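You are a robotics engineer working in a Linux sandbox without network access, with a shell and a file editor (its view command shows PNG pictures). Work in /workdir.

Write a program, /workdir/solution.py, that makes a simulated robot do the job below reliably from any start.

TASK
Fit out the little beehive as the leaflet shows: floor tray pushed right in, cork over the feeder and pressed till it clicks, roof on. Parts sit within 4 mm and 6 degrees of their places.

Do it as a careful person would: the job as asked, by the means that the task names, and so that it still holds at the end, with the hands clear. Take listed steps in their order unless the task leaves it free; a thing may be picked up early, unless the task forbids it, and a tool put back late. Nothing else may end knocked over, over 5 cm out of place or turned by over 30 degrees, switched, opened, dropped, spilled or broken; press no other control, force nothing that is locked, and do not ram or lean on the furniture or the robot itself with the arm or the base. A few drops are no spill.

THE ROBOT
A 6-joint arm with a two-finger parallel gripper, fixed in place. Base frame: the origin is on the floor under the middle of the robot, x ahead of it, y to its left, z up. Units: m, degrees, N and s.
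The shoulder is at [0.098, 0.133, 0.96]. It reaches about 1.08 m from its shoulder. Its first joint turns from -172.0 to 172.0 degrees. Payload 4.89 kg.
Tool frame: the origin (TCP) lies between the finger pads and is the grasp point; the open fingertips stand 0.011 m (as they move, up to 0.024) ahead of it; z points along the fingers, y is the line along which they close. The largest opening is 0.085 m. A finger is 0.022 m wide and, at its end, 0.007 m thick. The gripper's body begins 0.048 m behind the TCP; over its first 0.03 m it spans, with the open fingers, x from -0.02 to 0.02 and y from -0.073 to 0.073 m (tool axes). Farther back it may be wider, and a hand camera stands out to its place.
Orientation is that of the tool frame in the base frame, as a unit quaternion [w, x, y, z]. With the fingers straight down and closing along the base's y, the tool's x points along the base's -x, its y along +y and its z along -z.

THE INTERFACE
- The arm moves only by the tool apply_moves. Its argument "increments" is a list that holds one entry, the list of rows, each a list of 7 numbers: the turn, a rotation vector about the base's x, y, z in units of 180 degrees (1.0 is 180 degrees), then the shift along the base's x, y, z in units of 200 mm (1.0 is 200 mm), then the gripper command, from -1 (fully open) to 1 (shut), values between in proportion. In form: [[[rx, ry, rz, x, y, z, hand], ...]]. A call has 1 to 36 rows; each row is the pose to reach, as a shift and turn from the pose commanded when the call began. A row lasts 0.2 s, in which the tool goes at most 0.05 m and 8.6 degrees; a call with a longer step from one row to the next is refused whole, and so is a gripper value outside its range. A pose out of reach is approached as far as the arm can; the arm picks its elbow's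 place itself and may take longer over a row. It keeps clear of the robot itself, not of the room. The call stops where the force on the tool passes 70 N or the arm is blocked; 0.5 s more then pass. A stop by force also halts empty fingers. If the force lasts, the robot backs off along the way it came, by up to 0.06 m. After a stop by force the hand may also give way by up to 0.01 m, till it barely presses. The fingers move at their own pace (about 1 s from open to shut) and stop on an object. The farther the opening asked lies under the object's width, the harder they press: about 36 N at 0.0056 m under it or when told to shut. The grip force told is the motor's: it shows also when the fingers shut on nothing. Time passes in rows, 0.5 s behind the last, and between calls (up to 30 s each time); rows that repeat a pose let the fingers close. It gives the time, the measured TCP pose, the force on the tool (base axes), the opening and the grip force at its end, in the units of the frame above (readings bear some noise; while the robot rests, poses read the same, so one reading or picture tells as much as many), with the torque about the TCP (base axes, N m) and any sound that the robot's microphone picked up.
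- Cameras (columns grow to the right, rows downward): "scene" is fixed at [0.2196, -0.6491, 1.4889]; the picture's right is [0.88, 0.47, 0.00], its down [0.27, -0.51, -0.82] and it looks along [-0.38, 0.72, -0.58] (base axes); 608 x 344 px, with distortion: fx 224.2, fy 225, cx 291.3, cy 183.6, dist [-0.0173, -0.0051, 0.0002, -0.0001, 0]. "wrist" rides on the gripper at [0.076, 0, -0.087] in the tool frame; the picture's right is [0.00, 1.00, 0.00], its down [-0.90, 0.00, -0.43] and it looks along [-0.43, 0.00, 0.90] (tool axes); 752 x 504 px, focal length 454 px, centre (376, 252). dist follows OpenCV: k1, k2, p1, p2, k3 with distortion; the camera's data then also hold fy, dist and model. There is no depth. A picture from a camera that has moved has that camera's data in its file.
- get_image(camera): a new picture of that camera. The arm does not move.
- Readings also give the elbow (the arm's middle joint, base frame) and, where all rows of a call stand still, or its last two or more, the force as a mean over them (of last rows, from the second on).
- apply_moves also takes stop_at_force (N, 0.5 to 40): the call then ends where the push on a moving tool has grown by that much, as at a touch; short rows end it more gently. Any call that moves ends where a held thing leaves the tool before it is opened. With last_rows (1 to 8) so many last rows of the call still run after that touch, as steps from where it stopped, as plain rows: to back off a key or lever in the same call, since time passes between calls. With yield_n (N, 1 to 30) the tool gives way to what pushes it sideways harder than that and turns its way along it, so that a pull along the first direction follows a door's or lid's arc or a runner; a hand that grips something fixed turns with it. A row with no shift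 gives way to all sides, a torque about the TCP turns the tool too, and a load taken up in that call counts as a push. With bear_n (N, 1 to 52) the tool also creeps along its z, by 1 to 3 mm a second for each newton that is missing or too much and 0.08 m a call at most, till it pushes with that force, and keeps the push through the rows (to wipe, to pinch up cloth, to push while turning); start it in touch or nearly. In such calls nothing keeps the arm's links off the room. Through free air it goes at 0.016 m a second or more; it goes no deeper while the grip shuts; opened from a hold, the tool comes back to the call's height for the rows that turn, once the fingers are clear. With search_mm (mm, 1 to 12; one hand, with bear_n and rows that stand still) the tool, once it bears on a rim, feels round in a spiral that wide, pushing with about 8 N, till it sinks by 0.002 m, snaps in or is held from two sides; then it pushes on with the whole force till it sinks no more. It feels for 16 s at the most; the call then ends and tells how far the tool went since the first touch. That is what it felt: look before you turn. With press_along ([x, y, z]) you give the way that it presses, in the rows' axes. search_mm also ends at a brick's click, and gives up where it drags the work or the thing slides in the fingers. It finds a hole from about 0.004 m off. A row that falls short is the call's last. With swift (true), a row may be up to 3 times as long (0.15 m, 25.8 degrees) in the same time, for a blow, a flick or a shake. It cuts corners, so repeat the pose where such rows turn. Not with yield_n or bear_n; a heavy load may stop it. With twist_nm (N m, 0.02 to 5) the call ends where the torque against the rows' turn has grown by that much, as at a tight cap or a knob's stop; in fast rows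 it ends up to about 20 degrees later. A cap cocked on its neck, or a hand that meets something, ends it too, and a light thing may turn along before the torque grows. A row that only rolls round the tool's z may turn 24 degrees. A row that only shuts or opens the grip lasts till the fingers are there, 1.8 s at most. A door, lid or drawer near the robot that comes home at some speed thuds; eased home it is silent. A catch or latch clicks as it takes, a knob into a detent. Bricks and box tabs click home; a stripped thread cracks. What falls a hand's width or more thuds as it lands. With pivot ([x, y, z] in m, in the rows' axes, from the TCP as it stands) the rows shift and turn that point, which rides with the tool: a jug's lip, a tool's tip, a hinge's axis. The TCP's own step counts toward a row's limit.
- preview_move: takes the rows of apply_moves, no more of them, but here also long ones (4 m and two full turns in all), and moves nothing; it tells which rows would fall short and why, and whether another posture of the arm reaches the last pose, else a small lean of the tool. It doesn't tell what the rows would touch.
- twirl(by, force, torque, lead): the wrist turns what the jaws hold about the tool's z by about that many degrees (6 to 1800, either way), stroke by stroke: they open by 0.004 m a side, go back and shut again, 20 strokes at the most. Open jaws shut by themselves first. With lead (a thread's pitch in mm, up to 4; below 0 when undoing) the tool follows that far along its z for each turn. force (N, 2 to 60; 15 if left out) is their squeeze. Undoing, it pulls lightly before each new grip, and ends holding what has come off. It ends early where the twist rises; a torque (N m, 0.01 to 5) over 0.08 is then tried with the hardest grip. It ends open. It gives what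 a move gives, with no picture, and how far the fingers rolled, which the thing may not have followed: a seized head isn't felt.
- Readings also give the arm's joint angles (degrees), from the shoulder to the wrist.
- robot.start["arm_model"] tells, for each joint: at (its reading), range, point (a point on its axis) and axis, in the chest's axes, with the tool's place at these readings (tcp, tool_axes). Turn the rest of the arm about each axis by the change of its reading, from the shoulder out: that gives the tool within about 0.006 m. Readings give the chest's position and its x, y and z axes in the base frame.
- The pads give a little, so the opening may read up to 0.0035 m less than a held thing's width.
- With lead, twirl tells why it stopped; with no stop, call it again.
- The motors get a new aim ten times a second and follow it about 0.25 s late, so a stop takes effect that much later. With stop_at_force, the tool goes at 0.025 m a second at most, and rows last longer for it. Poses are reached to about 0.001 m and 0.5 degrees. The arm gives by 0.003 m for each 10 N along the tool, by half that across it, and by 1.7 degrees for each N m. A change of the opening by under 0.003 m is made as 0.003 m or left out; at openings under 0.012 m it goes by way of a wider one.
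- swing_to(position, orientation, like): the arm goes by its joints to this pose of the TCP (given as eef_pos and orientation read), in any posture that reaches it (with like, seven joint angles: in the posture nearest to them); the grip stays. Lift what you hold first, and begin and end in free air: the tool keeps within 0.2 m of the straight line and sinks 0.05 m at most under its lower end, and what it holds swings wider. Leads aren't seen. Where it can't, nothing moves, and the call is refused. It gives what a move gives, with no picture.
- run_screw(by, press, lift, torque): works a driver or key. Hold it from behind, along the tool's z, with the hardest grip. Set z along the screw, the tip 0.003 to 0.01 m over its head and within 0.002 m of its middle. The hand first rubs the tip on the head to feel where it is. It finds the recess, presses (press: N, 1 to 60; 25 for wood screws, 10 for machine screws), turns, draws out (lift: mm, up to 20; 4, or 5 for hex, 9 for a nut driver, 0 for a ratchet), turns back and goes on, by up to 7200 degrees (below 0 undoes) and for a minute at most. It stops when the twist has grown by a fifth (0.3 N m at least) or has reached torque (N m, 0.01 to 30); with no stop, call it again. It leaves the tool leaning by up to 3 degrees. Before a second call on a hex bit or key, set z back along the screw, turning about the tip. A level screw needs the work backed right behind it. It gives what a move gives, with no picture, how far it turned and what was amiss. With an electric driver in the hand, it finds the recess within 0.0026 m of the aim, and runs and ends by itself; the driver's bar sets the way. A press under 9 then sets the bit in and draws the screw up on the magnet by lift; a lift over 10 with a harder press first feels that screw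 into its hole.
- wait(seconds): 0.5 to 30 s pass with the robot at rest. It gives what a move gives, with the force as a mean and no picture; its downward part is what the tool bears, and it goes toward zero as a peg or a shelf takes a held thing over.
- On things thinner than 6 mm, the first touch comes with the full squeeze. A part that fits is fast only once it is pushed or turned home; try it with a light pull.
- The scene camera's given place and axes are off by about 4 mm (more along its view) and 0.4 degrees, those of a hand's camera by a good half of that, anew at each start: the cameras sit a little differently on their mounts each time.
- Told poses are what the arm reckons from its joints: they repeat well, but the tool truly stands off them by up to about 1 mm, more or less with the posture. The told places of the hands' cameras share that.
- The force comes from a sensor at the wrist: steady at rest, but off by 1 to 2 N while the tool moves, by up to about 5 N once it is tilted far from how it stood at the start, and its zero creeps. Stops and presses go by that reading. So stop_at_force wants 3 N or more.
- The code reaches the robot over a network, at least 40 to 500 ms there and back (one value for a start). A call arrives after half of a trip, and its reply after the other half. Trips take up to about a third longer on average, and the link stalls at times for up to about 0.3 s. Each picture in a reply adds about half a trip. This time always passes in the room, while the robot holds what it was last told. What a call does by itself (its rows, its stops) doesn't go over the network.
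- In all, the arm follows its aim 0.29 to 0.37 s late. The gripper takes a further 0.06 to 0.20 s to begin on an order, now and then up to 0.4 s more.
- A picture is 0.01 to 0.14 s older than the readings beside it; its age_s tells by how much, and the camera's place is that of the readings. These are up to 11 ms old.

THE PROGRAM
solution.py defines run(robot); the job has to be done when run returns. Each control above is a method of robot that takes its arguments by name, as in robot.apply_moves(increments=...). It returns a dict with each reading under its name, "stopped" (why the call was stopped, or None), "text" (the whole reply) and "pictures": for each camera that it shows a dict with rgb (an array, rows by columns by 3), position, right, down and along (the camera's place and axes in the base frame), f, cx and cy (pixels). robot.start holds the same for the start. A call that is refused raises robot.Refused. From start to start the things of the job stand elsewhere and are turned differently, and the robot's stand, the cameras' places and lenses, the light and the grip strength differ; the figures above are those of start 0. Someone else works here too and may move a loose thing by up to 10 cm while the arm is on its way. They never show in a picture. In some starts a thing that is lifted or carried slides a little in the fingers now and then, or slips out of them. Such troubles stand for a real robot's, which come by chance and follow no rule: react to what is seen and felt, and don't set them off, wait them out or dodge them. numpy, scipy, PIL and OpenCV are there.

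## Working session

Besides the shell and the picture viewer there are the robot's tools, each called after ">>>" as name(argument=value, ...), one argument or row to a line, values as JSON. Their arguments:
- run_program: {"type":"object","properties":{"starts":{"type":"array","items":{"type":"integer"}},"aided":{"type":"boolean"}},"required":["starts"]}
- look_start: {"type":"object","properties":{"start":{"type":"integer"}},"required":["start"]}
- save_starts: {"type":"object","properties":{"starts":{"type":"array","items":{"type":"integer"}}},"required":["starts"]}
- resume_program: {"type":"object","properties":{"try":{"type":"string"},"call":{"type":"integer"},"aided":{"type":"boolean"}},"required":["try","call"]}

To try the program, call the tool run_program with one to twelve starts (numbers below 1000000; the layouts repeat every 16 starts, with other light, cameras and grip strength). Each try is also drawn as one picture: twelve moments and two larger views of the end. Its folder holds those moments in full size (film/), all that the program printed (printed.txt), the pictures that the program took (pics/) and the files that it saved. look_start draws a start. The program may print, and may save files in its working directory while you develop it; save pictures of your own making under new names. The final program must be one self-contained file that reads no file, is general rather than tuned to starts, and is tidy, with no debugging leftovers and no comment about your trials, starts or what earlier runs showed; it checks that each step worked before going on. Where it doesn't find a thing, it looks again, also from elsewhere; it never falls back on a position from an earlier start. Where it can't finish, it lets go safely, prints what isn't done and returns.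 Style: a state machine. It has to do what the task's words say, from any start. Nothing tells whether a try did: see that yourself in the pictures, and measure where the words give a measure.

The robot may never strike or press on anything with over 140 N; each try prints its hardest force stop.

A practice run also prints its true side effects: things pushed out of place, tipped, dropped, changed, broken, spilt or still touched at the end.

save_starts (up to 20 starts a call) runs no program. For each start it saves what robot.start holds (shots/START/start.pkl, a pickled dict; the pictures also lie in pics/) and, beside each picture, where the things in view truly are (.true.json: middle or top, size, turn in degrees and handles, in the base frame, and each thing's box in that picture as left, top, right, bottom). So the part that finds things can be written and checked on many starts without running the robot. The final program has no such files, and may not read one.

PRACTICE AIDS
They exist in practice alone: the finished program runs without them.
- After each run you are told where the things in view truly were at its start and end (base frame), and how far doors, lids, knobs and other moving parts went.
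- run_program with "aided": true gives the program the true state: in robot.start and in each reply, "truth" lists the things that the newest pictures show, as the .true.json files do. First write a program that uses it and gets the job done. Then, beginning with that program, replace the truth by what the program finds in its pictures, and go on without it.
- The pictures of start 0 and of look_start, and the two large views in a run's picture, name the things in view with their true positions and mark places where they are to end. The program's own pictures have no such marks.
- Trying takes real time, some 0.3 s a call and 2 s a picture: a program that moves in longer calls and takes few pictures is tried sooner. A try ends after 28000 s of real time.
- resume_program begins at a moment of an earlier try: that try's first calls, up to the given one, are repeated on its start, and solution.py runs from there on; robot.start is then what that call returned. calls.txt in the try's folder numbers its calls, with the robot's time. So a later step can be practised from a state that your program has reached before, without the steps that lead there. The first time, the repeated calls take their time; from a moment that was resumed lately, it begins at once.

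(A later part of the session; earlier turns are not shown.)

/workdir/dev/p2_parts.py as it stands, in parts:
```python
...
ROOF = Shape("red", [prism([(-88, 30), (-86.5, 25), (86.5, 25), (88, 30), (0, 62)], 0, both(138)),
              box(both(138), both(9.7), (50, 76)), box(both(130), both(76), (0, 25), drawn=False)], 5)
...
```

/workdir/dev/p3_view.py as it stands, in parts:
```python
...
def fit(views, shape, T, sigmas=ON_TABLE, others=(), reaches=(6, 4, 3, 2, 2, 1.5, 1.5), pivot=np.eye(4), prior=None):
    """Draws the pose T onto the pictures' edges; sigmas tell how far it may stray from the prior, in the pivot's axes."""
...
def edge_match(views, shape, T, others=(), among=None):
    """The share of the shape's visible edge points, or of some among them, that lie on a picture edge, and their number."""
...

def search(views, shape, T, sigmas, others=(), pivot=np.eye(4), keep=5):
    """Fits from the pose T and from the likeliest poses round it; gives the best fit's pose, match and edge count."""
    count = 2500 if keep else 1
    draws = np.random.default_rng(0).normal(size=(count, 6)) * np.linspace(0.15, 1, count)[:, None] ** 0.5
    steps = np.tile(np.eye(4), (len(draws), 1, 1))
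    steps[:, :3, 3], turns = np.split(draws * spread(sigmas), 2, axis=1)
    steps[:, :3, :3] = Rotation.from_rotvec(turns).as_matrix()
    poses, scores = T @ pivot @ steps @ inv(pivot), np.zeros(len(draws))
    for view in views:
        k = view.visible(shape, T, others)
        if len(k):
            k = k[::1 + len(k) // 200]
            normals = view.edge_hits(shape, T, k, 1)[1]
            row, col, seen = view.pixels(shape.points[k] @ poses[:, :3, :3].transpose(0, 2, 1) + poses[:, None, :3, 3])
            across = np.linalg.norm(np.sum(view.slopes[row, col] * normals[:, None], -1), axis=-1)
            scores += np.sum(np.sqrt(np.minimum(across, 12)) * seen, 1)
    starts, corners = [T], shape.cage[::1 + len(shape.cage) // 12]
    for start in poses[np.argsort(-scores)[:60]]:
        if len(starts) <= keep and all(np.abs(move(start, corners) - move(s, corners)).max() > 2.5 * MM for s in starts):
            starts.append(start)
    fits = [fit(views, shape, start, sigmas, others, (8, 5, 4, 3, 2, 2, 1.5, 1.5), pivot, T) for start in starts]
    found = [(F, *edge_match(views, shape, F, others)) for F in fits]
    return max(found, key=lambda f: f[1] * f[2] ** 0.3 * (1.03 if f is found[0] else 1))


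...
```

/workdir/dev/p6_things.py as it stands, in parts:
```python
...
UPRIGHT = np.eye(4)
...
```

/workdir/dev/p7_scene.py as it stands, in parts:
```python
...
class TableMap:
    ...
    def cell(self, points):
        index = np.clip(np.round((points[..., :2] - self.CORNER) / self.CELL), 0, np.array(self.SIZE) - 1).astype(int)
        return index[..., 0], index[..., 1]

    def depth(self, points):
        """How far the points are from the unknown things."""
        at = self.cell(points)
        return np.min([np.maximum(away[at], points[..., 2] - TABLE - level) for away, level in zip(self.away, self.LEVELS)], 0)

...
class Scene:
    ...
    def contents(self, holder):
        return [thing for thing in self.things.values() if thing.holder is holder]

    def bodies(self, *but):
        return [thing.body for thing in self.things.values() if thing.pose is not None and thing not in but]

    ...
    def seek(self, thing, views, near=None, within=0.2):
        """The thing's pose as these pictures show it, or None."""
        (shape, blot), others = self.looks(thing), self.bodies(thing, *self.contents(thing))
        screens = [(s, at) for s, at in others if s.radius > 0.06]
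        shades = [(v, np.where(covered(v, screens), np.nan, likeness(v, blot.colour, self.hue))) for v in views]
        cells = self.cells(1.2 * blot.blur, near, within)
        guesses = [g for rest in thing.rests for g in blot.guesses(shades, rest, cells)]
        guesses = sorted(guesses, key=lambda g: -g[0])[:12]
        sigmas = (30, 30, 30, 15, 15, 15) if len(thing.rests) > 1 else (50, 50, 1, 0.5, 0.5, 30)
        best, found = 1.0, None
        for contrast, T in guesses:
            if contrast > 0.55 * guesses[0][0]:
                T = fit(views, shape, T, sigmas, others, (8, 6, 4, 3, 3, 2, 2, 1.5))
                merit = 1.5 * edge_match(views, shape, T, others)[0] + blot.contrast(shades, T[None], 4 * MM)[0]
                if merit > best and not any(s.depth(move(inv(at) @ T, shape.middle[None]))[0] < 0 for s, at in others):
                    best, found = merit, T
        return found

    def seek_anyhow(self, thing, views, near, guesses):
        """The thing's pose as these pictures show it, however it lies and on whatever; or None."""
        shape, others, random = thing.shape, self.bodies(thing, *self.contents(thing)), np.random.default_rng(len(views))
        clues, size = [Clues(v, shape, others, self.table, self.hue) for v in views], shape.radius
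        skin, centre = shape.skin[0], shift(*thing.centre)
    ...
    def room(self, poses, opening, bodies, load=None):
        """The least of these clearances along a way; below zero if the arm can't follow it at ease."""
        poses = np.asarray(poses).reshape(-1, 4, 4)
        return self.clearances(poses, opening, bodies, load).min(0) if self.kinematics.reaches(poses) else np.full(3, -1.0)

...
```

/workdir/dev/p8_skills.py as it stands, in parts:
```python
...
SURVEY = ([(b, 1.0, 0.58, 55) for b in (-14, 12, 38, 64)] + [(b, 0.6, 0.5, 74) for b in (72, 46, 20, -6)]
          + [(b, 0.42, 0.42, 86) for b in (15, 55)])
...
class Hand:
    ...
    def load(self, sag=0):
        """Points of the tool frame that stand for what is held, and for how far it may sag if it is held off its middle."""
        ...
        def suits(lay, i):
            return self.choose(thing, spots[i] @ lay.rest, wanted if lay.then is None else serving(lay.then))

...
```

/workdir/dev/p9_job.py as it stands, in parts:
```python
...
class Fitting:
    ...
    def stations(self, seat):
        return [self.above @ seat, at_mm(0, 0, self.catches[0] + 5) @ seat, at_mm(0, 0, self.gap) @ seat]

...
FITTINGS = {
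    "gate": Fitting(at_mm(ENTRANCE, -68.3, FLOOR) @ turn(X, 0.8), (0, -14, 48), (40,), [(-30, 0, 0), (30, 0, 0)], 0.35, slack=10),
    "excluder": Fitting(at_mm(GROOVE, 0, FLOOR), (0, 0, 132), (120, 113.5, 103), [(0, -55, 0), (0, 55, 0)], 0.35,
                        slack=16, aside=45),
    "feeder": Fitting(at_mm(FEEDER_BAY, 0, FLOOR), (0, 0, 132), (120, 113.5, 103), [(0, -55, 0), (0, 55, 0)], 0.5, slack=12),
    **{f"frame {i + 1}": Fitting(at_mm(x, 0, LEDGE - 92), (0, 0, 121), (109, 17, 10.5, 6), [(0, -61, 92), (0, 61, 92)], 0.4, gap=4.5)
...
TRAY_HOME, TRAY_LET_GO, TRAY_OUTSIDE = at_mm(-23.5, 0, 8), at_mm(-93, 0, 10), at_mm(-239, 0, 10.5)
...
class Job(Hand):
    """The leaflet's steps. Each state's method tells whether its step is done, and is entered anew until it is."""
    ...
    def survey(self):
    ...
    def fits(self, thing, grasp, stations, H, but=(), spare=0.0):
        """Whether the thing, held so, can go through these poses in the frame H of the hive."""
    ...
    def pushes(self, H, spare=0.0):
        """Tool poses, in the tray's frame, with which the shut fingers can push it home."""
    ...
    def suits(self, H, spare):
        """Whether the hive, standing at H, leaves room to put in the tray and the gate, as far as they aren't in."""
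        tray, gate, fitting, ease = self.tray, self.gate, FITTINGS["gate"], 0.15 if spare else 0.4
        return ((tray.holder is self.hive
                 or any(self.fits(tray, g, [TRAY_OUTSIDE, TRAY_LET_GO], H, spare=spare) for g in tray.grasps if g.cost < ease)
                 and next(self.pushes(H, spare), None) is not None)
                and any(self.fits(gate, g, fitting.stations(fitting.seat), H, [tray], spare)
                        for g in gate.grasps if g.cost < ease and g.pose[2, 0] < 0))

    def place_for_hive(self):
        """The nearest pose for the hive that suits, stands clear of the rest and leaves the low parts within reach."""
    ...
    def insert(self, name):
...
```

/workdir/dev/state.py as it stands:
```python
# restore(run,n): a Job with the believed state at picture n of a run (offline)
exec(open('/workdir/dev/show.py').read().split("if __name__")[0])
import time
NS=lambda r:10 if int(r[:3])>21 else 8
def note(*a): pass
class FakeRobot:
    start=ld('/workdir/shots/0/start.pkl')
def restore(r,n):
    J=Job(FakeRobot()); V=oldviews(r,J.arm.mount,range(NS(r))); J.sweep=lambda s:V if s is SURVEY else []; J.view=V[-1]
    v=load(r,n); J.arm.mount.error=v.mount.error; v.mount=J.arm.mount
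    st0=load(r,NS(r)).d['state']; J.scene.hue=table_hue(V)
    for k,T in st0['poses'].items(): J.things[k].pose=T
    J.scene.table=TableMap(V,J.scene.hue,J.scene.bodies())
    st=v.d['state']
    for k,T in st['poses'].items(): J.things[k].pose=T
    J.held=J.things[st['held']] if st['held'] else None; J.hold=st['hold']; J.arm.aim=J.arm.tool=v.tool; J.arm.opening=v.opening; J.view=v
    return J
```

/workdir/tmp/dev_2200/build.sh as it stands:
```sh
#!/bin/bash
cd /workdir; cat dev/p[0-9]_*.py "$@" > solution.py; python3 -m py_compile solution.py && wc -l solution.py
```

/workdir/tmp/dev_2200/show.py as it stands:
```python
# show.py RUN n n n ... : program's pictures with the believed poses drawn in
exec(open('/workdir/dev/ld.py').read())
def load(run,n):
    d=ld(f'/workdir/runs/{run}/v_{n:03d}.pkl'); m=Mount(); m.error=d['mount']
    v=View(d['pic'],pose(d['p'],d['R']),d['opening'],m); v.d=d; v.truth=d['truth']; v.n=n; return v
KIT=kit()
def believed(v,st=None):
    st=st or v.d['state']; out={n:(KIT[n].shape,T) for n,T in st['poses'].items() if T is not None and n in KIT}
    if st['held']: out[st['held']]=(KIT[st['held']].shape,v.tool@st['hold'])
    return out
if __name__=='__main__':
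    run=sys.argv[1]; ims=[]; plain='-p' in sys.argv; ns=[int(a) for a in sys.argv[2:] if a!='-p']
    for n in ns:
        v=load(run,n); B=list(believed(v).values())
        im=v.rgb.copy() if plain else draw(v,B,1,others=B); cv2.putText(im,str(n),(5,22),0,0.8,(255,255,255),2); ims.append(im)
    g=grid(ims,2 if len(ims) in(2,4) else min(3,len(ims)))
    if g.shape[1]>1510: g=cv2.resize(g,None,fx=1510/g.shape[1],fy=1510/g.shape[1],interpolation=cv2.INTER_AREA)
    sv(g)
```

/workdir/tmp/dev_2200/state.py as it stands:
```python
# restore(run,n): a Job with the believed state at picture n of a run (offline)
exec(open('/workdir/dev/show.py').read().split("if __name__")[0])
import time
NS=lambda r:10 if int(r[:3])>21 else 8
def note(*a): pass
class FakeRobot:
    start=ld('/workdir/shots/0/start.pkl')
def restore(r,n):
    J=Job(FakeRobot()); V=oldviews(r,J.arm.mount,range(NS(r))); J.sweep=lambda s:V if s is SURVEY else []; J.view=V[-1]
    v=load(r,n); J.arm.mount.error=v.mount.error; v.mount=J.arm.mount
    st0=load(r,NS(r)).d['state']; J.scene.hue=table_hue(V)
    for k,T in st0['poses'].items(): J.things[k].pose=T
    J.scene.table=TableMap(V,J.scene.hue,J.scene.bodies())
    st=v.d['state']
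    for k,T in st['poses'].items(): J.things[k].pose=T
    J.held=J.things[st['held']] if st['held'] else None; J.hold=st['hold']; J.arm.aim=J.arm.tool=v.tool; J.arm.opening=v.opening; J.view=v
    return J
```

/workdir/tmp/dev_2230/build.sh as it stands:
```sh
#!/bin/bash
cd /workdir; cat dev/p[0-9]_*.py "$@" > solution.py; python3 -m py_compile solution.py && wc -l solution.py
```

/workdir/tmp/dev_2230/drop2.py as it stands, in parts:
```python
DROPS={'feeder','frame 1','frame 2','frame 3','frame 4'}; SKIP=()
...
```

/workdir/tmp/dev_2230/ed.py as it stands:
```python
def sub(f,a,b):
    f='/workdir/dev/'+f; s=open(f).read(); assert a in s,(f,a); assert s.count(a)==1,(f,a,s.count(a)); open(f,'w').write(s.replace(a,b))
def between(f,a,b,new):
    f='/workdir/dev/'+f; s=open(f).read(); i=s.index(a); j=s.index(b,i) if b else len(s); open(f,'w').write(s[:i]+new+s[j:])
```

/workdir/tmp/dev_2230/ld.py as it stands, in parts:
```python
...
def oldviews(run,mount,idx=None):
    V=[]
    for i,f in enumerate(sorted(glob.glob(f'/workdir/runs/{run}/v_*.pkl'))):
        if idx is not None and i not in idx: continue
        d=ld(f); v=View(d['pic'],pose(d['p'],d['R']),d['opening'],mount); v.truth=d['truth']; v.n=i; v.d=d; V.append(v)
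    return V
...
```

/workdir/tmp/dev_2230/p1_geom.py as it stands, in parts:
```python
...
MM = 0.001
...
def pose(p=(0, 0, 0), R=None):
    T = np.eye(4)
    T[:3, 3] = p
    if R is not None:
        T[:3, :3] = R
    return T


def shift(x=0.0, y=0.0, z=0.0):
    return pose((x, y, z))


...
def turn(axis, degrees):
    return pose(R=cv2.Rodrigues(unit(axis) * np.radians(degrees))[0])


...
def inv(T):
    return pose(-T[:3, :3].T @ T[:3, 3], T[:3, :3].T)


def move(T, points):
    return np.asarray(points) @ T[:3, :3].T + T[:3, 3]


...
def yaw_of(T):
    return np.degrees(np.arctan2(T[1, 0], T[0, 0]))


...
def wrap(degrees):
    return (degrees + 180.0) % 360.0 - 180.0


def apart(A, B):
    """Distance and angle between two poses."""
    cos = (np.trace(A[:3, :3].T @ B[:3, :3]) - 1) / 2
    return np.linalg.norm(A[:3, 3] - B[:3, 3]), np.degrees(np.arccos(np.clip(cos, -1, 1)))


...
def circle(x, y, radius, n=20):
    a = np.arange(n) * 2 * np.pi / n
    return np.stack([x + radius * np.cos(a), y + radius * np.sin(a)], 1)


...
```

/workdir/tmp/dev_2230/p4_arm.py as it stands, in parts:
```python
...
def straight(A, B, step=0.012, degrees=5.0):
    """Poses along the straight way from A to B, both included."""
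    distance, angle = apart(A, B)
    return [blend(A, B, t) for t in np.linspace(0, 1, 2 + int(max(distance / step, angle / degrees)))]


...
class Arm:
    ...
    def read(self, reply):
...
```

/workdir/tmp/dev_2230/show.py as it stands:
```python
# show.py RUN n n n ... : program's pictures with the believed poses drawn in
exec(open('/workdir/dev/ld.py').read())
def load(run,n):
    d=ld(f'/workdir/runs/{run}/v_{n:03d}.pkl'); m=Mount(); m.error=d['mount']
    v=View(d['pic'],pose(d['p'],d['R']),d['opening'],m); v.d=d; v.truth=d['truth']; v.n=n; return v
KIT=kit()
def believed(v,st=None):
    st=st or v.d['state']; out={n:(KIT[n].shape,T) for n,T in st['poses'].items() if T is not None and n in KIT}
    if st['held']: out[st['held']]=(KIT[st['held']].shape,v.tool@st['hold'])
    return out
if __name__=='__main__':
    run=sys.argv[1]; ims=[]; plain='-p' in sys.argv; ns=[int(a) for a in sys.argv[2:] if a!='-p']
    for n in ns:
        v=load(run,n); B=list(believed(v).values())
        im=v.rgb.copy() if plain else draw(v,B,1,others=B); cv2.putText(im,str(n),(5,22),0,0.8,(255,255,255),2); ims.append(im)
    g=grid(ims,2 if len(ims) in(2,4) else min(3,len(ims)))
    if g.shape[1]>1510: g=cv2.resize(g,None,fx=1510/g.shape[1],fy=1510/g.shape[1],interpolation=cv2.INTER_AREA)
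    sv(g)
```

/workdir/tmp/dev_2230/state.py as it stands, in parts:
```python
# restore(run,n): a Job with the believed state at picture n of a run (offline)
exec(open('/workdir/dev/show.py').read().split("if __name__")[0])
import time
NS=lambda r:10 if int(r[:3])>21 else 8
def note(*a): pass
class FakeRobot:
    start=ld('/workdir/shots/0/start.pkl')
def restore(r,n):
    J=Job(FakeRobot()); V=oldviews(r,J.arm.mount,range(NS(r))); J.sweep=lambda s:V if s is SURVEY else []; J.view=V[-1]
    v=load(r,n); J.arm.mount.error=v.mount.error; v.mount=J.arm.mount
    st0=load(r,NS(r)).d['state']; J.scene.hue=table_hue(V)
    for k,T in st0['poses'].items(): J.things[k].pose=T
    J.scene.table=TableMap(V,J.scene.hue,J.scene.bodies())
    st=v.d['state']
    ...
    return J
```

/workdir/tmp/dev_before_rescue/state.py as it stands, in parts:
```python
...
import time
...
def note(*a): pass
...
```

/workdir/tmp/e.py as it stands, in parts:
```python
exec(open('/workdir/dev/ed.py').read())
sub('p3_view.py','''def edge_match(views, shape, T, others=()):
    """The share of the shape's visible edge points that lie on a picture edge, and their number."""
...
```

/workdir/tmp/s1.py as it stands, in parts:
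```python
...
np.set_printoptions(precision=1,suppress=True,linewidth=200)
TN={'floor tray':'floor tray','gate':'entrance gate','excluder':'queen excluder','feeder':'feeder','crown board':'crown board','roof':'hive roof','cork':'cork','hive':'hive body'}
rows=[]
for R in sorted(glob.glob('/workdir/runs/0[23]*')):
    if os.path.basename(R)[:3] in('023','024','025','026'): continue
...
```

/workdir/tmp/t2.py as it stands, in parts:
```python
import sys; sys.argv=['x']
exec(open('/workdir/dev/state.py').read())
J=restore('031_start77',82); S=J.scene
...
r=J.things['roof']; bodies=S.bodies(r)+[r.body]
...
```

```bash
cd /workdir; cat >> tmp/t2.py <<'E'
f=FITTINGS['roof']; H=J.hive.pose
for t in J.things.values():
    if t.name not in('hive','roof','rack','gate holder'): t.holder=J.hive; t.seat=inv(H)@t.pose
for g in r.grasps[4:12]:
  for A in r.turns:
    st=f.stations(f.seat@A); way=[T@g.pose for a,b in zip(st,st[1:]) for T in straight(H@a,H@b,0.02)]
    outside=S.bodies(r,J.hive,*S.contents(J.hive))
    print(round(g.cost,2),(S.room(way,g.loosened,outside,move(inv(g.pose),r.shape.cage))*1000).round())
P=move(H@f.seat,ROOF.cage); d=S.table.depth(P); print(P[d.argmin()],d.min())
im=np.dstack([np.uint8(S.table.inside>0)*60+sum(np.uint8(a<=0)*38 for a in S.table.away)]*3); im=cv2.resize(im,None,fx=5,fy=5,interpolation=0)
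for p in P: c=S.table.cell(p); cv2.circle(im,(int(c[1])*5+2,int(c[0])*5+2),1,(255,0,0),-1)
sv(np.hstack([im[350:750,250:900],cv2.resize(load('031_start77',82).rgb,None,fx=400/504,fy=400/504)]))
E
python3 tmp/t2.py | tail -18
```

```text
0.91 False [-1000. -1000. -1000.] False
0.52 [134. 144. -10.]
0.52 [115.  -7. -10.]
0.52 [134. 105. -10.]
0.52 [115.  26. -10.]
0.26 [134. 136. -10.]
0.26 [121.  13. -10.]
0.26 [134.  77. -10.]
0.26 [121.  62. -10.]
0.0 [129. 110. -10.]
0.0 [129.  41. -10.]
0.0 [129.  41. -10.]
0.0 [129. 110. -10.]
0.26 [121.  62. -10.]
0.26 [134.  77. -10.]
0.26 [121.  13. -10.]
0.26 [134. 136. -10.]
[0.7398 0.3875 0.8963] -0.009999999776482582
```

View /workdir/tmp/o.png

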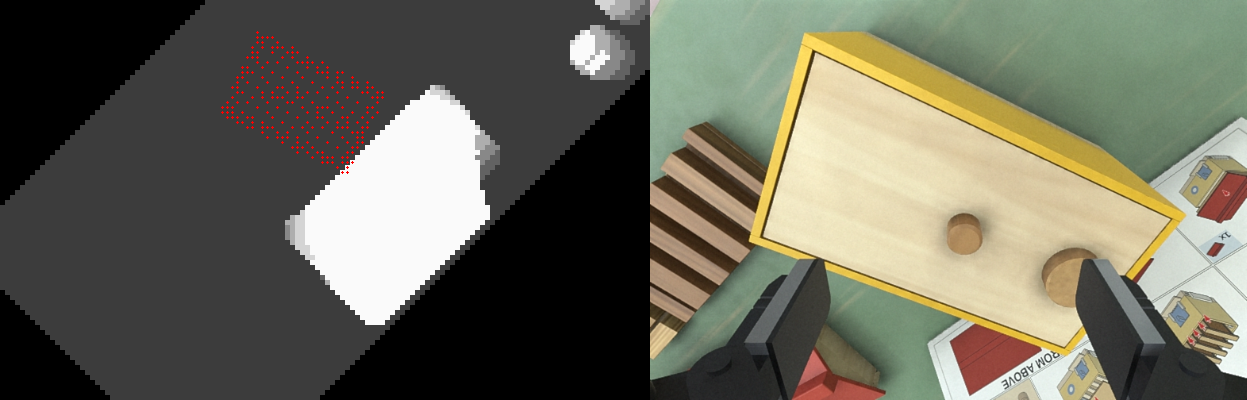

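```bash
cd /workdir; cat > tmp/t3.py <<'E'
import sys; sys.argv=['x']
exec(open('/workdir/dev/state.py').read())
from multiprocessing import Pool
cv2.setNumThreads(1)
TN={'hive':'hive body','crown board':'crown board','floor tray':'floor tray'}
def one(run):
    V=[load(run,n) for n in range(10)]; v=load(run,10); P=v.d['state']['poses']; out=[]
    for w in V: w.mount.error=v.mount.error
    for name,tn in TN.items():
        th=KIT[name]; ts=[t for w in V for t in w.truth if t['name']==tn]; others=[(KIT[n].shape,T) for n,T in P.items() if n!=name and T is not None]
        c=shift(*th.shape.middle*(1,1,0)) if name!='hive' else UPRIGHT
        T=P[name]; F=T@c@turn(Z,180)@inv(c)
        wrong=abs(wrap(yaw_of(T)-ts[0]['yaw']))>90
        if wrong: T,F=F,T
        tell=th.shape.depth(move(c@turn(Z,180)@inv(c),th.shape.points))>4*MM
        from scipy.spatial import cKDTree
        tell=cKDTree(move(c@turn(Z,180)@inv(c),th.shape.points)).query(th.shape.points)[0]>6*MM
        r=[]
        for A in (T,F):
            A=fit(V,th.shape,A,(50,50,1,.5,.5,30),others); r+=[edge_match(V,th.shape,A,others),edge_match(V,th.shape,A,others,tell)]
        out.append((run,name,wrong,np.array(r)))
    return out
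runs=sorted(os.path.basename(r) for r in glob.glob('/workdir/runs/0[23]*') if os.path.basename(r)[:3] in('022','027','030','031'))
R=sum(Pool(2).map(one,runs,1),[])
for name in TN:
    X=[r for r in R if r[1]==name]; d=np.array([r[3][0,0]-r[3][2,0] for r in X]); e=np.array([r[3][1,0]-r[3][3,0] for r in X])
    print(name,len(X),'wrong',[r[0] for r in X if r[2]],'all: min',np.sort(d)[:4].round(3),'med',np.median(d).round(3),'tell',np.sort(e)[:4].round(3),np.median(e).round(3))
    print(X[d.argmin()][0],X[d.argmin()][3].round(2).tolist())
E
sed -i '1a import os' tmp/t3.py; python3 tmp/t3.py
```

```text
hive 34 wrong ['031_start76'] all: min [0.006 0.012 0.014 0.014] med 0.096 tell [0.256 0.274 0.299 0.353] 0.45
027_start12 [[0.71, 1996.0], [0.57, 578.0], [0.71, 1579.0], [0.22, 62.0]]
crown board 34 wrong [] all: min [0.011 0.014 0.015 0.023] med 0.089 tell [0.567 0.581 0.583 0.608] 0.793
031_start69 [[0.66, 829.0], [0.84, 62.0], [0.65, 885.0], [0.0, 93.0]]
floor tray 34 wrong [] all: min [0.154 0.171 0.184 0.189] med 0.255 tell [0.426 0.44  0.442 0.461] 0.673
031_start71 [[0.85, 760.0], [0.76, 216.0], [0.7, 703.0], [0.32, 172.0]]
```

```bash
cd /workdir; head -30 dev/p1_geom.py; grep -n "def oldviews" -A12 dev/*.py | head -30; python3 - <<'E'
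import sys; sys.path.insert(0,'/workdir/dev')
from ed import *
sub('p7_scene.py','''                    best, found = merit, T
        return found
''','''                    best, found = merit, T
        if found is None:
            return None
        middle = shift(*move(found, blot.middle))
        turned = fit(views, shape, middle @ turn(Z, 180) @ inv(middle) @ found, sigmas, others)
        return turned if own_edges(views, shape, turned, found, others) > own_edges(views, shape, found, turned, others) + 0.1 else found
''')
sub('p3_view.py','''def search(views''','''def own_edges(views, shape, T, rival, others):
    """How well the pictures show those edges that the shape has at the pose T and lacks at a rival pose."""
    own = KDTree(move(rival, shape.points)).query(move(T, shape.points))[0] > 6 * MM
    match, count = edge_match(views, shape, T, others, own)
    return match * count / (count + 20)


def search(views''')
sub('p9_job.py','''        """Whether the hive, standing at H, leaves room to put in the tray and the gate, as far as they aren't in."""
        tray, gate, fitting, ease = self.tray, self.gate, FITTINGS["gate"], 0.15 if spare else 0.4
        return ((tray.holder is self.hive
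                 or any(self.fits(tray, g, [TRAY_OUTSIDE, TRAY_LET_GO], H, spare=spare) for g in tray.grasps if g.cost < ease)
                 and next(self.pushes(H, spare), None) is not None)
''','''        """Whether the hive, standing at H, leaves room for the roof and the gate, and for the tray if that isn't in."""
        tray, gate, fitting, ease = self.tray, self.gate, FITTINGS["gate"], 0.15 if spare else 0.4
        return (self.scene.table.depth(move(H @ FITTINGS["roof"].seat, ROOF.cage)).min() > spare / 2 - MM
                and (tray.holder is self.hive
                     or any(self.fits(tray, g, [TRAY_OUTSIDE, TRAY_LET_GO], H, spare=spare) for g in tray.grasps if g.cost < ease)
                     and next(self.pushes(H, spare), None) is not None)
''')
E
```

```text
"""Fits out the little beehive as its leaflet shows.

The hand camera finds each part by fitting its solid model to the edges in the pictures. A state machine then takes
the leaflet's steps in order; each one plans a grasp and a way, looks at the part in the hand, sets it in with force
stops, and checks the outcome by sight before the next begins.
"""
import collections
import copy
import functools
import itertools

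import cv2
import numpy as np
from scipy.spatial import ConvexHull
from scipy.spatial.transform import Rotation

MM = 0.001
TABLE = 0.74
X, Y, Z = np.eye(3)


# ---------------------------------------------------------------- poses

def unit(v):
    return np.asarray(v, float) / np.linalg.norm(v)


def pose(p=(0, 0, 0), R=None):
    T = np.eye(4)
    T[:3, 3] = p
dev/ld.py:3:def oldviews(run,mount,idx=None):
dev/ld.py-4-    V=[]
dev/ld.py-5-    for i,f in enumerate(sorted(glob.glob(f'/workdir/runs/{run}/v_*.pkl'))):
dev/ld.py-6-        if idx is not None and i not in idx: continue
dev/ld.py-7-        d=ld(f); v=View(d['pic'],pose(d['p'],d['R']),d['opening'],mount); v.truth=d['truth']; v.n=i; v.d=d; V.append(v)
dev/ld.py-8-    return V
dev/ld.py-9-SH={'hive body':HIVE,'floor tray':TRAY,'entrance gate':GATE,'queen excluder':EXCLUDER,'feeder':FEEDER,'comb frame':FRAME,'crown board':BOARD,'hive roof':ROOF,'cork':CORK,'frame holder':RACK,'gate holder':STAND}
dev/ld.py-10-def truths(V):
dev/ld.py-11-    D={}
dev/ld.py-12-    for v in V:
dev/ld.py-13-        for t in v.truth or []:
dev/ld.py-14-            if t['name'] not in SH: continue
dev/ld.py-15-            sh=SH[t['name']]; c=t['centre']; T=planar(c[0],c[1],t['yaw'],c[2])
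```

```bash
cd /workdir; sed -i 's/^from scipy.spatial import ConvexHull$/from scipy.spatial import ConvexHull, KDTree/' dev/p1_geom.py; cat > dev/surveys.py <<'E'
# surveys.py PREFIX.. : the survey and the hive's placing, offline on the runs' pictures, against the truth
import sys,os; A=sys.argv[1:]; sys.argv=['x']
exec(open('/workdir/dev/state.py').read())
from multiprocessing import Pool
cv2.setNumThreads(1)
TN={'hive':'hive body','floor tray':'floor tray','gate':'entrance gate','excluder':'queen excluder','feeder':'feeder','crown board':'crown board','roof':'hive roof','cork':'cork','gate holder':'gate holder','frame 1':'comb frame'}
def one(run):
    J=Job(FakeRobot()); V=oldviews(run,J.arm.mount,range(10)); J.sweep=lambda s:V if s is SURVEY else []; J.view=V[-1]; t0=time.time()
    try: J.survey()
    except Trouble as e: return run+' '+str(e)
    out=[]
    for n,tn in TN.items():
        th=J.things[n]; ts=[t for v in V for t in v.truth or [] if t['name']==tn]
        if th.pose is None: out.append(n+' none'); continue
        if not ts: continue
        t=min(ts,key=lambda t:np.linalg.norm(t['centre']-th.middle)); e=np.linalg.norm(t['centre']-th.middle)*1000; per=360/len(th.turns)
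        a=abs((yaw_of(th.pose)-t['yaw']+per/2)%per-per/2)
        if e>8 or a>6 and n not in('cork','gate'): out.append('%s %.0fmm %.0fdeg'%(n,e,a))
    t1=time.time(); J.arm.aim=J.arm.tool=V[-1].tool; H=J.hive.pose
    try: H=H if J.suits(H,0.004) else J.place_for_hive(); d=apart(H,J.hive.pose); pl='moved %.0f mm %.0f deg'%(d[0]*1000,d[1])
    except Trouble as e: pl=str(e)
    return '%s %.0fs %.0fs %s %s'%(run,t1-t0,time.time()-t1,pl,out or '')
runs=sorted(os.path.basename(r) for a in A for r in glob.glob(f'/workdir/runs/{a}*'))
for r in Pool(2).imap(one,runs): print(r,flush=True)
E
timeout 570 python3 dev/surveys.py 031 027
```

```text
027_start12 53s 0s moved 9 mm 0 deg 
027_start15 52s 1s moved 33 mm 60 deg 
027_start17 62s 0s moved 0 mm 0 deg 
027_start18 63s 3s moved 79 mm 105 deg 
027_start20 57s 0s moved 18 mm 15 deg 
027_start3 56s 0s moved 0 mm 0 deg ['gate 10mm 1deg']
027_start30 54s 0s moved 22 mm 15 deg 
027_start45 56s 0s moved 26 mm 15 deg 
027_start6 46s 1s moved 42 mm 90 deg 
027_start7 44s 0s moved 38 mm 0 deg 
027_start8 47s 1s moved 56 mm 165 deg 
027_start9 46s 0s moved 0 mm 0 deg 
031_start65 66s 0s moved 0 mm 0 deg 
031_start66 67s 3s moved 78 mm 105 deg 
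031_start68 57s 0s moved 18 mm 15 deg 
031_start69 56s 0s moved 0 mm 0 deg 
031_start70 58s 1s moved 43 mm 90 deg 
031_start71 57s 0s moved 38 mm 0 deg 
031_start74 49s 1s moved 16 mm 105 deg 
031_start75 52s 0s moved 7 mm 15 deg 
```

```bash
cd /workdir; timeout 570 python3 dev/surveys.py 031_start76 031_start77 031_start79 031_start9 030 022_start1
```

```text
022_start10 64s 1s moved 11 mm 120 deg 
022_start11 63s 0s moved 12 mm 15 deg 
022_start14 50s 0s moved 21 mm 15 deg 
030_start0 48s 1s moved 51 mm 150 deg 
030_start3 58s 0s moved 0 mm 0 deg ['gate 14mm 1deg']
030_start8 57s 1s moved 56 mm 165 deg 
030_start9 57s 0s moved 0 mm 0 deg 
031_start76 57s 0s moved 9 mm 0 deg 
031_start77 69s 0s moved 26 mm 15 deg 
031_start79 64s 1s moved 32 mm 60 deg 
031_start9 28s 0s moved 0 mm 0 deg 
```

```bash
cd /workdir; for r in runs/031_start*; do echo "== $r $(grep -c lowered $r/log.txt) lowered; $(grep -c ' lay ' $r/log.txt) lays; $(grep -c ' found ' $r/log.txt) finds"; grep lowered $r/log.txt | awk '{n=$5; if ($6 !~ /^\[/) n=n" "$6; c[n]++} END{for(k in c) if (c[k]>1) printf "%s x%d; ", k, c[k]; print ""}'; grep "sits.*False\|tray home" $r/log.txt | cut -c1-100; done 2>&1 | grep -v '^$'
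```

```text
== runs/031_start65 11 lowered; 1 lays; 0 finds
excluder x2; 
#45 v17 t122 STATE push the floor tray home
#53 v19 t146 tray home 0.0008028 [0.2 0.2 -0.8|-0.0 -0.4 0.1]
== runs/031_start66 15 lowered; 1 lays; 0 finds
gate x3; cork x2; crown board x3; 
#58 v20 t128 STATE push the floor tray home
#66 v22 t148 tray home 3.811e-06 [0.2 0.2 -0.8|-0.0 -0.4 -0.0]
== runs/031_start68 10 lowered; 3 lays; 3 finds
#86 v31 t226 STATE push the floor tray home
#94 v33 t246 tray home 0.0003329 [0.2 0.5 -0.7|-0.0 -0.3 -0.1]
== runs/031_start69 12 lowered; 2 lays; 0 finds
gate x3; 
#46 v17 t127 STATE push the floor tray home
#54 v19 t150 tray home -2.567e-05 [0.0 0.7 -1.1|-0.1 -0.4 0.1]
== runs/031_start70 10 lowered; 2 lays; 0 finds
#61 v20 t170 STATE push the floor tray home
#69 v22 t193 tray home -0.0003663 [0.1 -0.3 -1.0|0.0 -0.4 0.0]
== runs/031_start71 10 lowered; 1 lays; 0 finds
#58 v20 t138 STATE push the floor tray home
#66 v22 t160 tray home 0.0001019 [0.4 0.4 -0.8|-0.1 -0.4 0.1]
== runs/031_start74 11 lowered; 3 lays; 4 finds
roof x2; 
#59 v20 t154 STATE push the floor tray home
#67 v22 t177 tray home -0.0001735 [0.3 -0.3 -0.8|-0.0 -0.4 0.2]
== runs/031_start75 10 lowered; 2 lays; 1 finds
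#87 v26 t209 STATE push the floor tray home
#95 v28 t232 tray home 0.0006118 [0.3 0.8 -0.8|-0.1 -0.3 -0.1]
== runs/031_start76 0 lowered; 1 lays; 7 finds
== runs/031_start77 10 lowered; 1 lays; 0 finds
gate x2; 
#60 v20 t154 STATE push the floor tray home
#68 v22 t174 tray home 0.00079 [0.6 0.0 -0.7|-0.0 -0.3 -0.1]
== runs/031_start79 13 lowered; 2 lays; 0 finds
gate x2; frame 2 x2; frame 3 x2; 
#59 v20 t137 STATE push the floor tray home
#67 v22 t158 tray home -0.0004308 [-0.2 -0.3 -0.8|-0.0 -0.4 0.2]
== runs/031_start9 11 lowered; 2 lays; 1 finds
frame 4 x2; 
#49 v17 t140 STATE push the floor tray home
#57 v19 t161 tray home 0.0006578 [0.0 0.5 -0.9|-0.0 -0.4 -0.1]
```

```bash
cd /workdir; cat dev/drop2.py; cat tmp/opt.py; cat dev/p4_arm.py | sed -n 75,180p
```

```text
DROPS={'feeder','frame 1','frame 2','frame 3','frame 4'}; SKIP=()
_follow=Arm.follow; _armed=[None]; _rng=[None]
def _fl(self,way,speed=0.2,**o):
    J=_J
    if J.held is not None and J.held.name==_armed[0] and speed==0.14 and len(way)>12:
        _armed[0]=None; k=max(2,int(len(way)*_rng[0].uniform(0.1,1))); _follow(self,way[:k],speed,**o)
        self.open_to(min(J.grasp.width+0.014,WIDEST)); self.run([self.aim]*3); self.open_to(0.0)
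        note('DROP',J.held.name.replace(' ','_'),_n[0],_n[0]+4,self.tool@J.hold); return None
    return _follow(self,way,speed,**o)
Arm.follow=_fl
def run(robot):
    job=Job(robot); _rng[0]=np.random.default_rng(int(abs(robot.start['eef_pos'][0])*1e7)%100000+SEED); res=[]
    for task,enter in STATES.items():
        if any(s in task for s in SKIP): continue
        _armed[0]=next((n for n in DROPS if task.startswith(f'put the {n} ')),None); troubled=done=False; armed=_armed[0]
        for tries in range(4):
            note('STATE',task)
            try:
                if troubled: job.resume()
                done,troubled=enter(job),False
            except (Trouble,robot.Refused) as e:
                note('TROUBLE',e); last=str(e)[:60]; job.recover(); troubled=True
            if done: break
        if armed or not done: res.append(f'{armed or task}:{tries if done else "FAIL "+(last if troubled else "")}')
        note('RESULT',task,done,tries)
        if armed and not done: job.things[armed].given_up=1
        if job.held: job.recover()
    job.leave_off(); print(*res,sep='; ')
SEED=0
SKIP=('tray','gate','excluder','crown','cork','roof','check')
_res=Job.resume
def _r2(self):
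    for t in self.things.values():
        if t.lost and getattr(t,'given_up',0): t.lost=False
    _res(self)
Job.resume=_r2
    def spheres(self, q):
        """Spheres (x, y, z, radius) along the forearm and the wrist, for a stack of joint angles."""
        knee, fore, first, second, _ = self.links(q)
        runs = ((knee, fore, (0.3, 0.45, 0.6, 0.72, 0.84, 0.94)), (fore, first, (-0.1, 0.25, 0.6, 0.95)),
                (first, second, (0.3, 0.65, 1.05)))
        centres = np.stack([a + (b - a) * t for a, b, ts in runs for t in ts], 1)
        return np.concatenate([centres, np.full(centres.shape[:2] + (1,), 0.046)], 2)


def straight(A, B, step=0.012, degrees=5.0):
    """Poses along the straight way from A to B, both included."""
    distance, angle = apart(A, B)
    return [blend(A, B, t) for t in np.linspace(0, 1, 2 + int(max(distance / step, angle / degrees)))]


def pointing(heading, lean=0.0, roll=0.0):
    """A tool pose that points down, leaning toward the heading; without roll, the camera stands behind it."""
    return turn(Z, heading) @ turn(Y, 180 - lean) @ turn(Z, roll)


def viewing(target, distance, heading, pitch):
    """The tool pose from which the camera sees the target along this heading and pitch."""
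    camera = shift(*target) @ turn(Z, heading) @ turn(Y, 90 + pitch) @ turn(Z, 90) @ shift(z=-distance)
    u, _, vt = np.linalg.svd(CAMERA[:3, :3])
    return camera @ inv(pose(CAMERA[:3, 3], u @ vt))


class Arm:
    """Moves the robot. It keeps the latest readings, and the pose last commanded as its aim."""

    def __init__(self, robot):
        self.robot, self.mount = robot, Mount()
        self.kinematics = Kinematics(robot.start)
        self.grip, self.clicked, self.random = -1.0, False, np.random.default_rng(0)
        self.read(robot.start)
        self.aim = self.tool

    def read(self, reply):
        self.reply = reply
        w, *xyz = reply["orientation"]
        self.tool = pose(reply["eef_pos"], Rotation.from_quat([*xyz, w]).as_matrix())
        self.opening = float(np.clip(reply["opening"], 0, WIDEST + MM))
        self.clicked |= any(sound in str(reply.get("heard")) for sound in ("snap", "click"))
        self.force = np.array(reply.get("mean force", reply["force"]), float)
        return reply

    def run(self, poses, **options):
        """Goes through the poses, one a row; tells why it was stopped, or None."""
        for first in range(0, len(poses), 36):
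            part = poses[first:first + 36]
            rows = [[*(rotvec(T[:3, :3] @ self.aim[:3, :3].T) / np.pi), *((T[:3, 3] - self.aim[:3, 3]) / 0.2), self.grip]
                    for T in part]
            stopped = self.read(self.robot.apply_moves(increments=[np.array(rows, float).tolist()], **options))["stopped"]
            if stopped:
                passed = [T for a, b in zip([self.aim] + part, part) for T in straight(a, b, 0.2 * MM, 1)]
                nearest = min(passed, key=lambda T: np.dot(apart(T, self.tool), (1, MM)))
                self.aim = nearest if "row's line" in stopped else self.tool
                return stopped
            if "out of reach" in self.reply["text"]:
                self.aim = self.tool
                return "out of reach"
            self.aim = part[-1]
        return None

    def follow(self, way, speed=0.2, spin=38.0, **options):
        """Goes along a way of poses at about this speed (m/s and degrees/s), easing in and out if it is fast."""
        way, fast = [self.aim] + list(way), speed > 0.05
        costs = [max(d / speed, a / spin) + 1e-9 for d, a in map(apart, way, way[1:])]
        times = np.r_[0, np.cumsum(costs)]
        pace = np.ones(int(np.ceil(times[-1] / 0.2)) + fast)
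        pace[[0, -1]] = 0.5 if fast else 1
        poses = []
        for t in np.cumsum(pace) / pace.sum() * times[-1]:
            i = min(np.searchsorted(times, t, "right") - 1, len(costs) - 1)
            poses.append(blend(way[i], way[i + 1], (t - times[i]) / costs[i]))
        stopped = self.run(poses + poses[-1:] * fast, **options)
        if fast and not stopped:
            self.aim = blend(self.aim, self.tool, 0.4)
        return stopped

    def settle(self, target, points, tolerance, weights=(1, 1, 0.3)):
        """Comes to a pose in free air anew until these points of the tool frame stand within the tolerance.

        The arm leaves out small corrections, but each fresh approach ends a little differently.
        """
        for tries in range(12):
            error = move(self.tool, points) - move(target, points)
            if np.linalg.norm(error * weights, axis=1).max() < tolerance * (1 + 0.07 * tries):
                break
            self.aim = blend(self.aim, self.tool, 1 / (tries + 2))
            signs = self.random.choice((-1, 1), 5)
            aside = pose(target[:3, 3] + np.r_[signs[:2], 1] * 1.3 * MM, (turn(signs[2:], 0.9) @ target)[:3, :3])
            self.run([aside, target, target])
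        note("settle", tries, np.abs(error).max(0) * 1000)
        self.aim = target

    def open_to(self, opening):
        grip, self.grip = self.grip, float(np.clip(1 - 2 * opening / WIDEST, -1, 1))
        if grip != self.grip:
            self.run([self.aim])

    def picture(self):
        return View(self.robot.get_image(camera="wrist")["pictures"]["wrist"], self.tool, self.opening, self.mount)
```

```bash
cd /workdir; for r in runs/02[1278]* runs/029* runs/03*; do grep -B4 "TROUBLE.*slipped" $r/log.txt | awk -v r=$(basename $r) '/reply/{row=$8} /draw out/{d=1} /sight/{d=2} /lay /{d=3} /hold/{if(d==1)d=4} /TROUBLE/{print r,$6,$7,"row",row,"phase",d; d=0}'; done
```

```text
021_start17 frame 1 row 5: phase 
021_start20 frame 4 row 10: phase 
021_start7 floor tray row 18: phase 
021_start7 floor tray row 5: phase 0
021_start7 gate slipped row 15: phase 0
021_start9 frame 3 row 5: phase 
021_start9 roof slipped row 5: phase 0
022_start8 frame 4 row 5: phase 
027_start15 gate slipped row 12: phase 1
027_start3 frame 1 row 5: phase 1
027_start7 gate slipped row 12: phase 1
027_start9 hive slipped row 6: phase 4
029_start7 frame 1 row 6: phase 1
029_start7 frame 4 row 4: phase 0
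029_start9 gate slipped row 10: phase 3
030_start3 frame 4 row 15: phase 2
031_start74 feeder slipped row 9: phase 2
031_start74 frame 4 row 18: phase 2
031_start74 frame 4 row 12: phase 3
031_start74 crown board row 5: phase 2
031_start75 frame 2 row 8: phase 1
031_start9 roof slipped row 6: phase 1
```

```bash
cd /workdir
python3 - <<'E'
import sys; sys.path.insert(0,'/workdir/dev')
from ed import *
sub('drop2.py',"speed==0.14 and len(way)>12:","speed==0.14 and len(way)>12 and (J.held.name!='gate' or _rng[0].random()<0.6):")
E
python3 - <<'E'
s=open('/workdir/tmp/opt.py').read()
s=s.replace("SKIP=('tray','gate','excluder','crown','cork','roof','check')","SKIP=('check',); DROPS={'floor tray','gate','feeder','frame 2','frame 4','crown board','cork','roof'}")
open('/workdir/tmp/opt.py','w').write(s)
E
dev/build.sh dev/dbg.py dev/drop2.py tmp/opt.py; rm -f runs/00*/v_*.pkl runs/01*/v_*.pkl
```

```text
2358 solution.py
```

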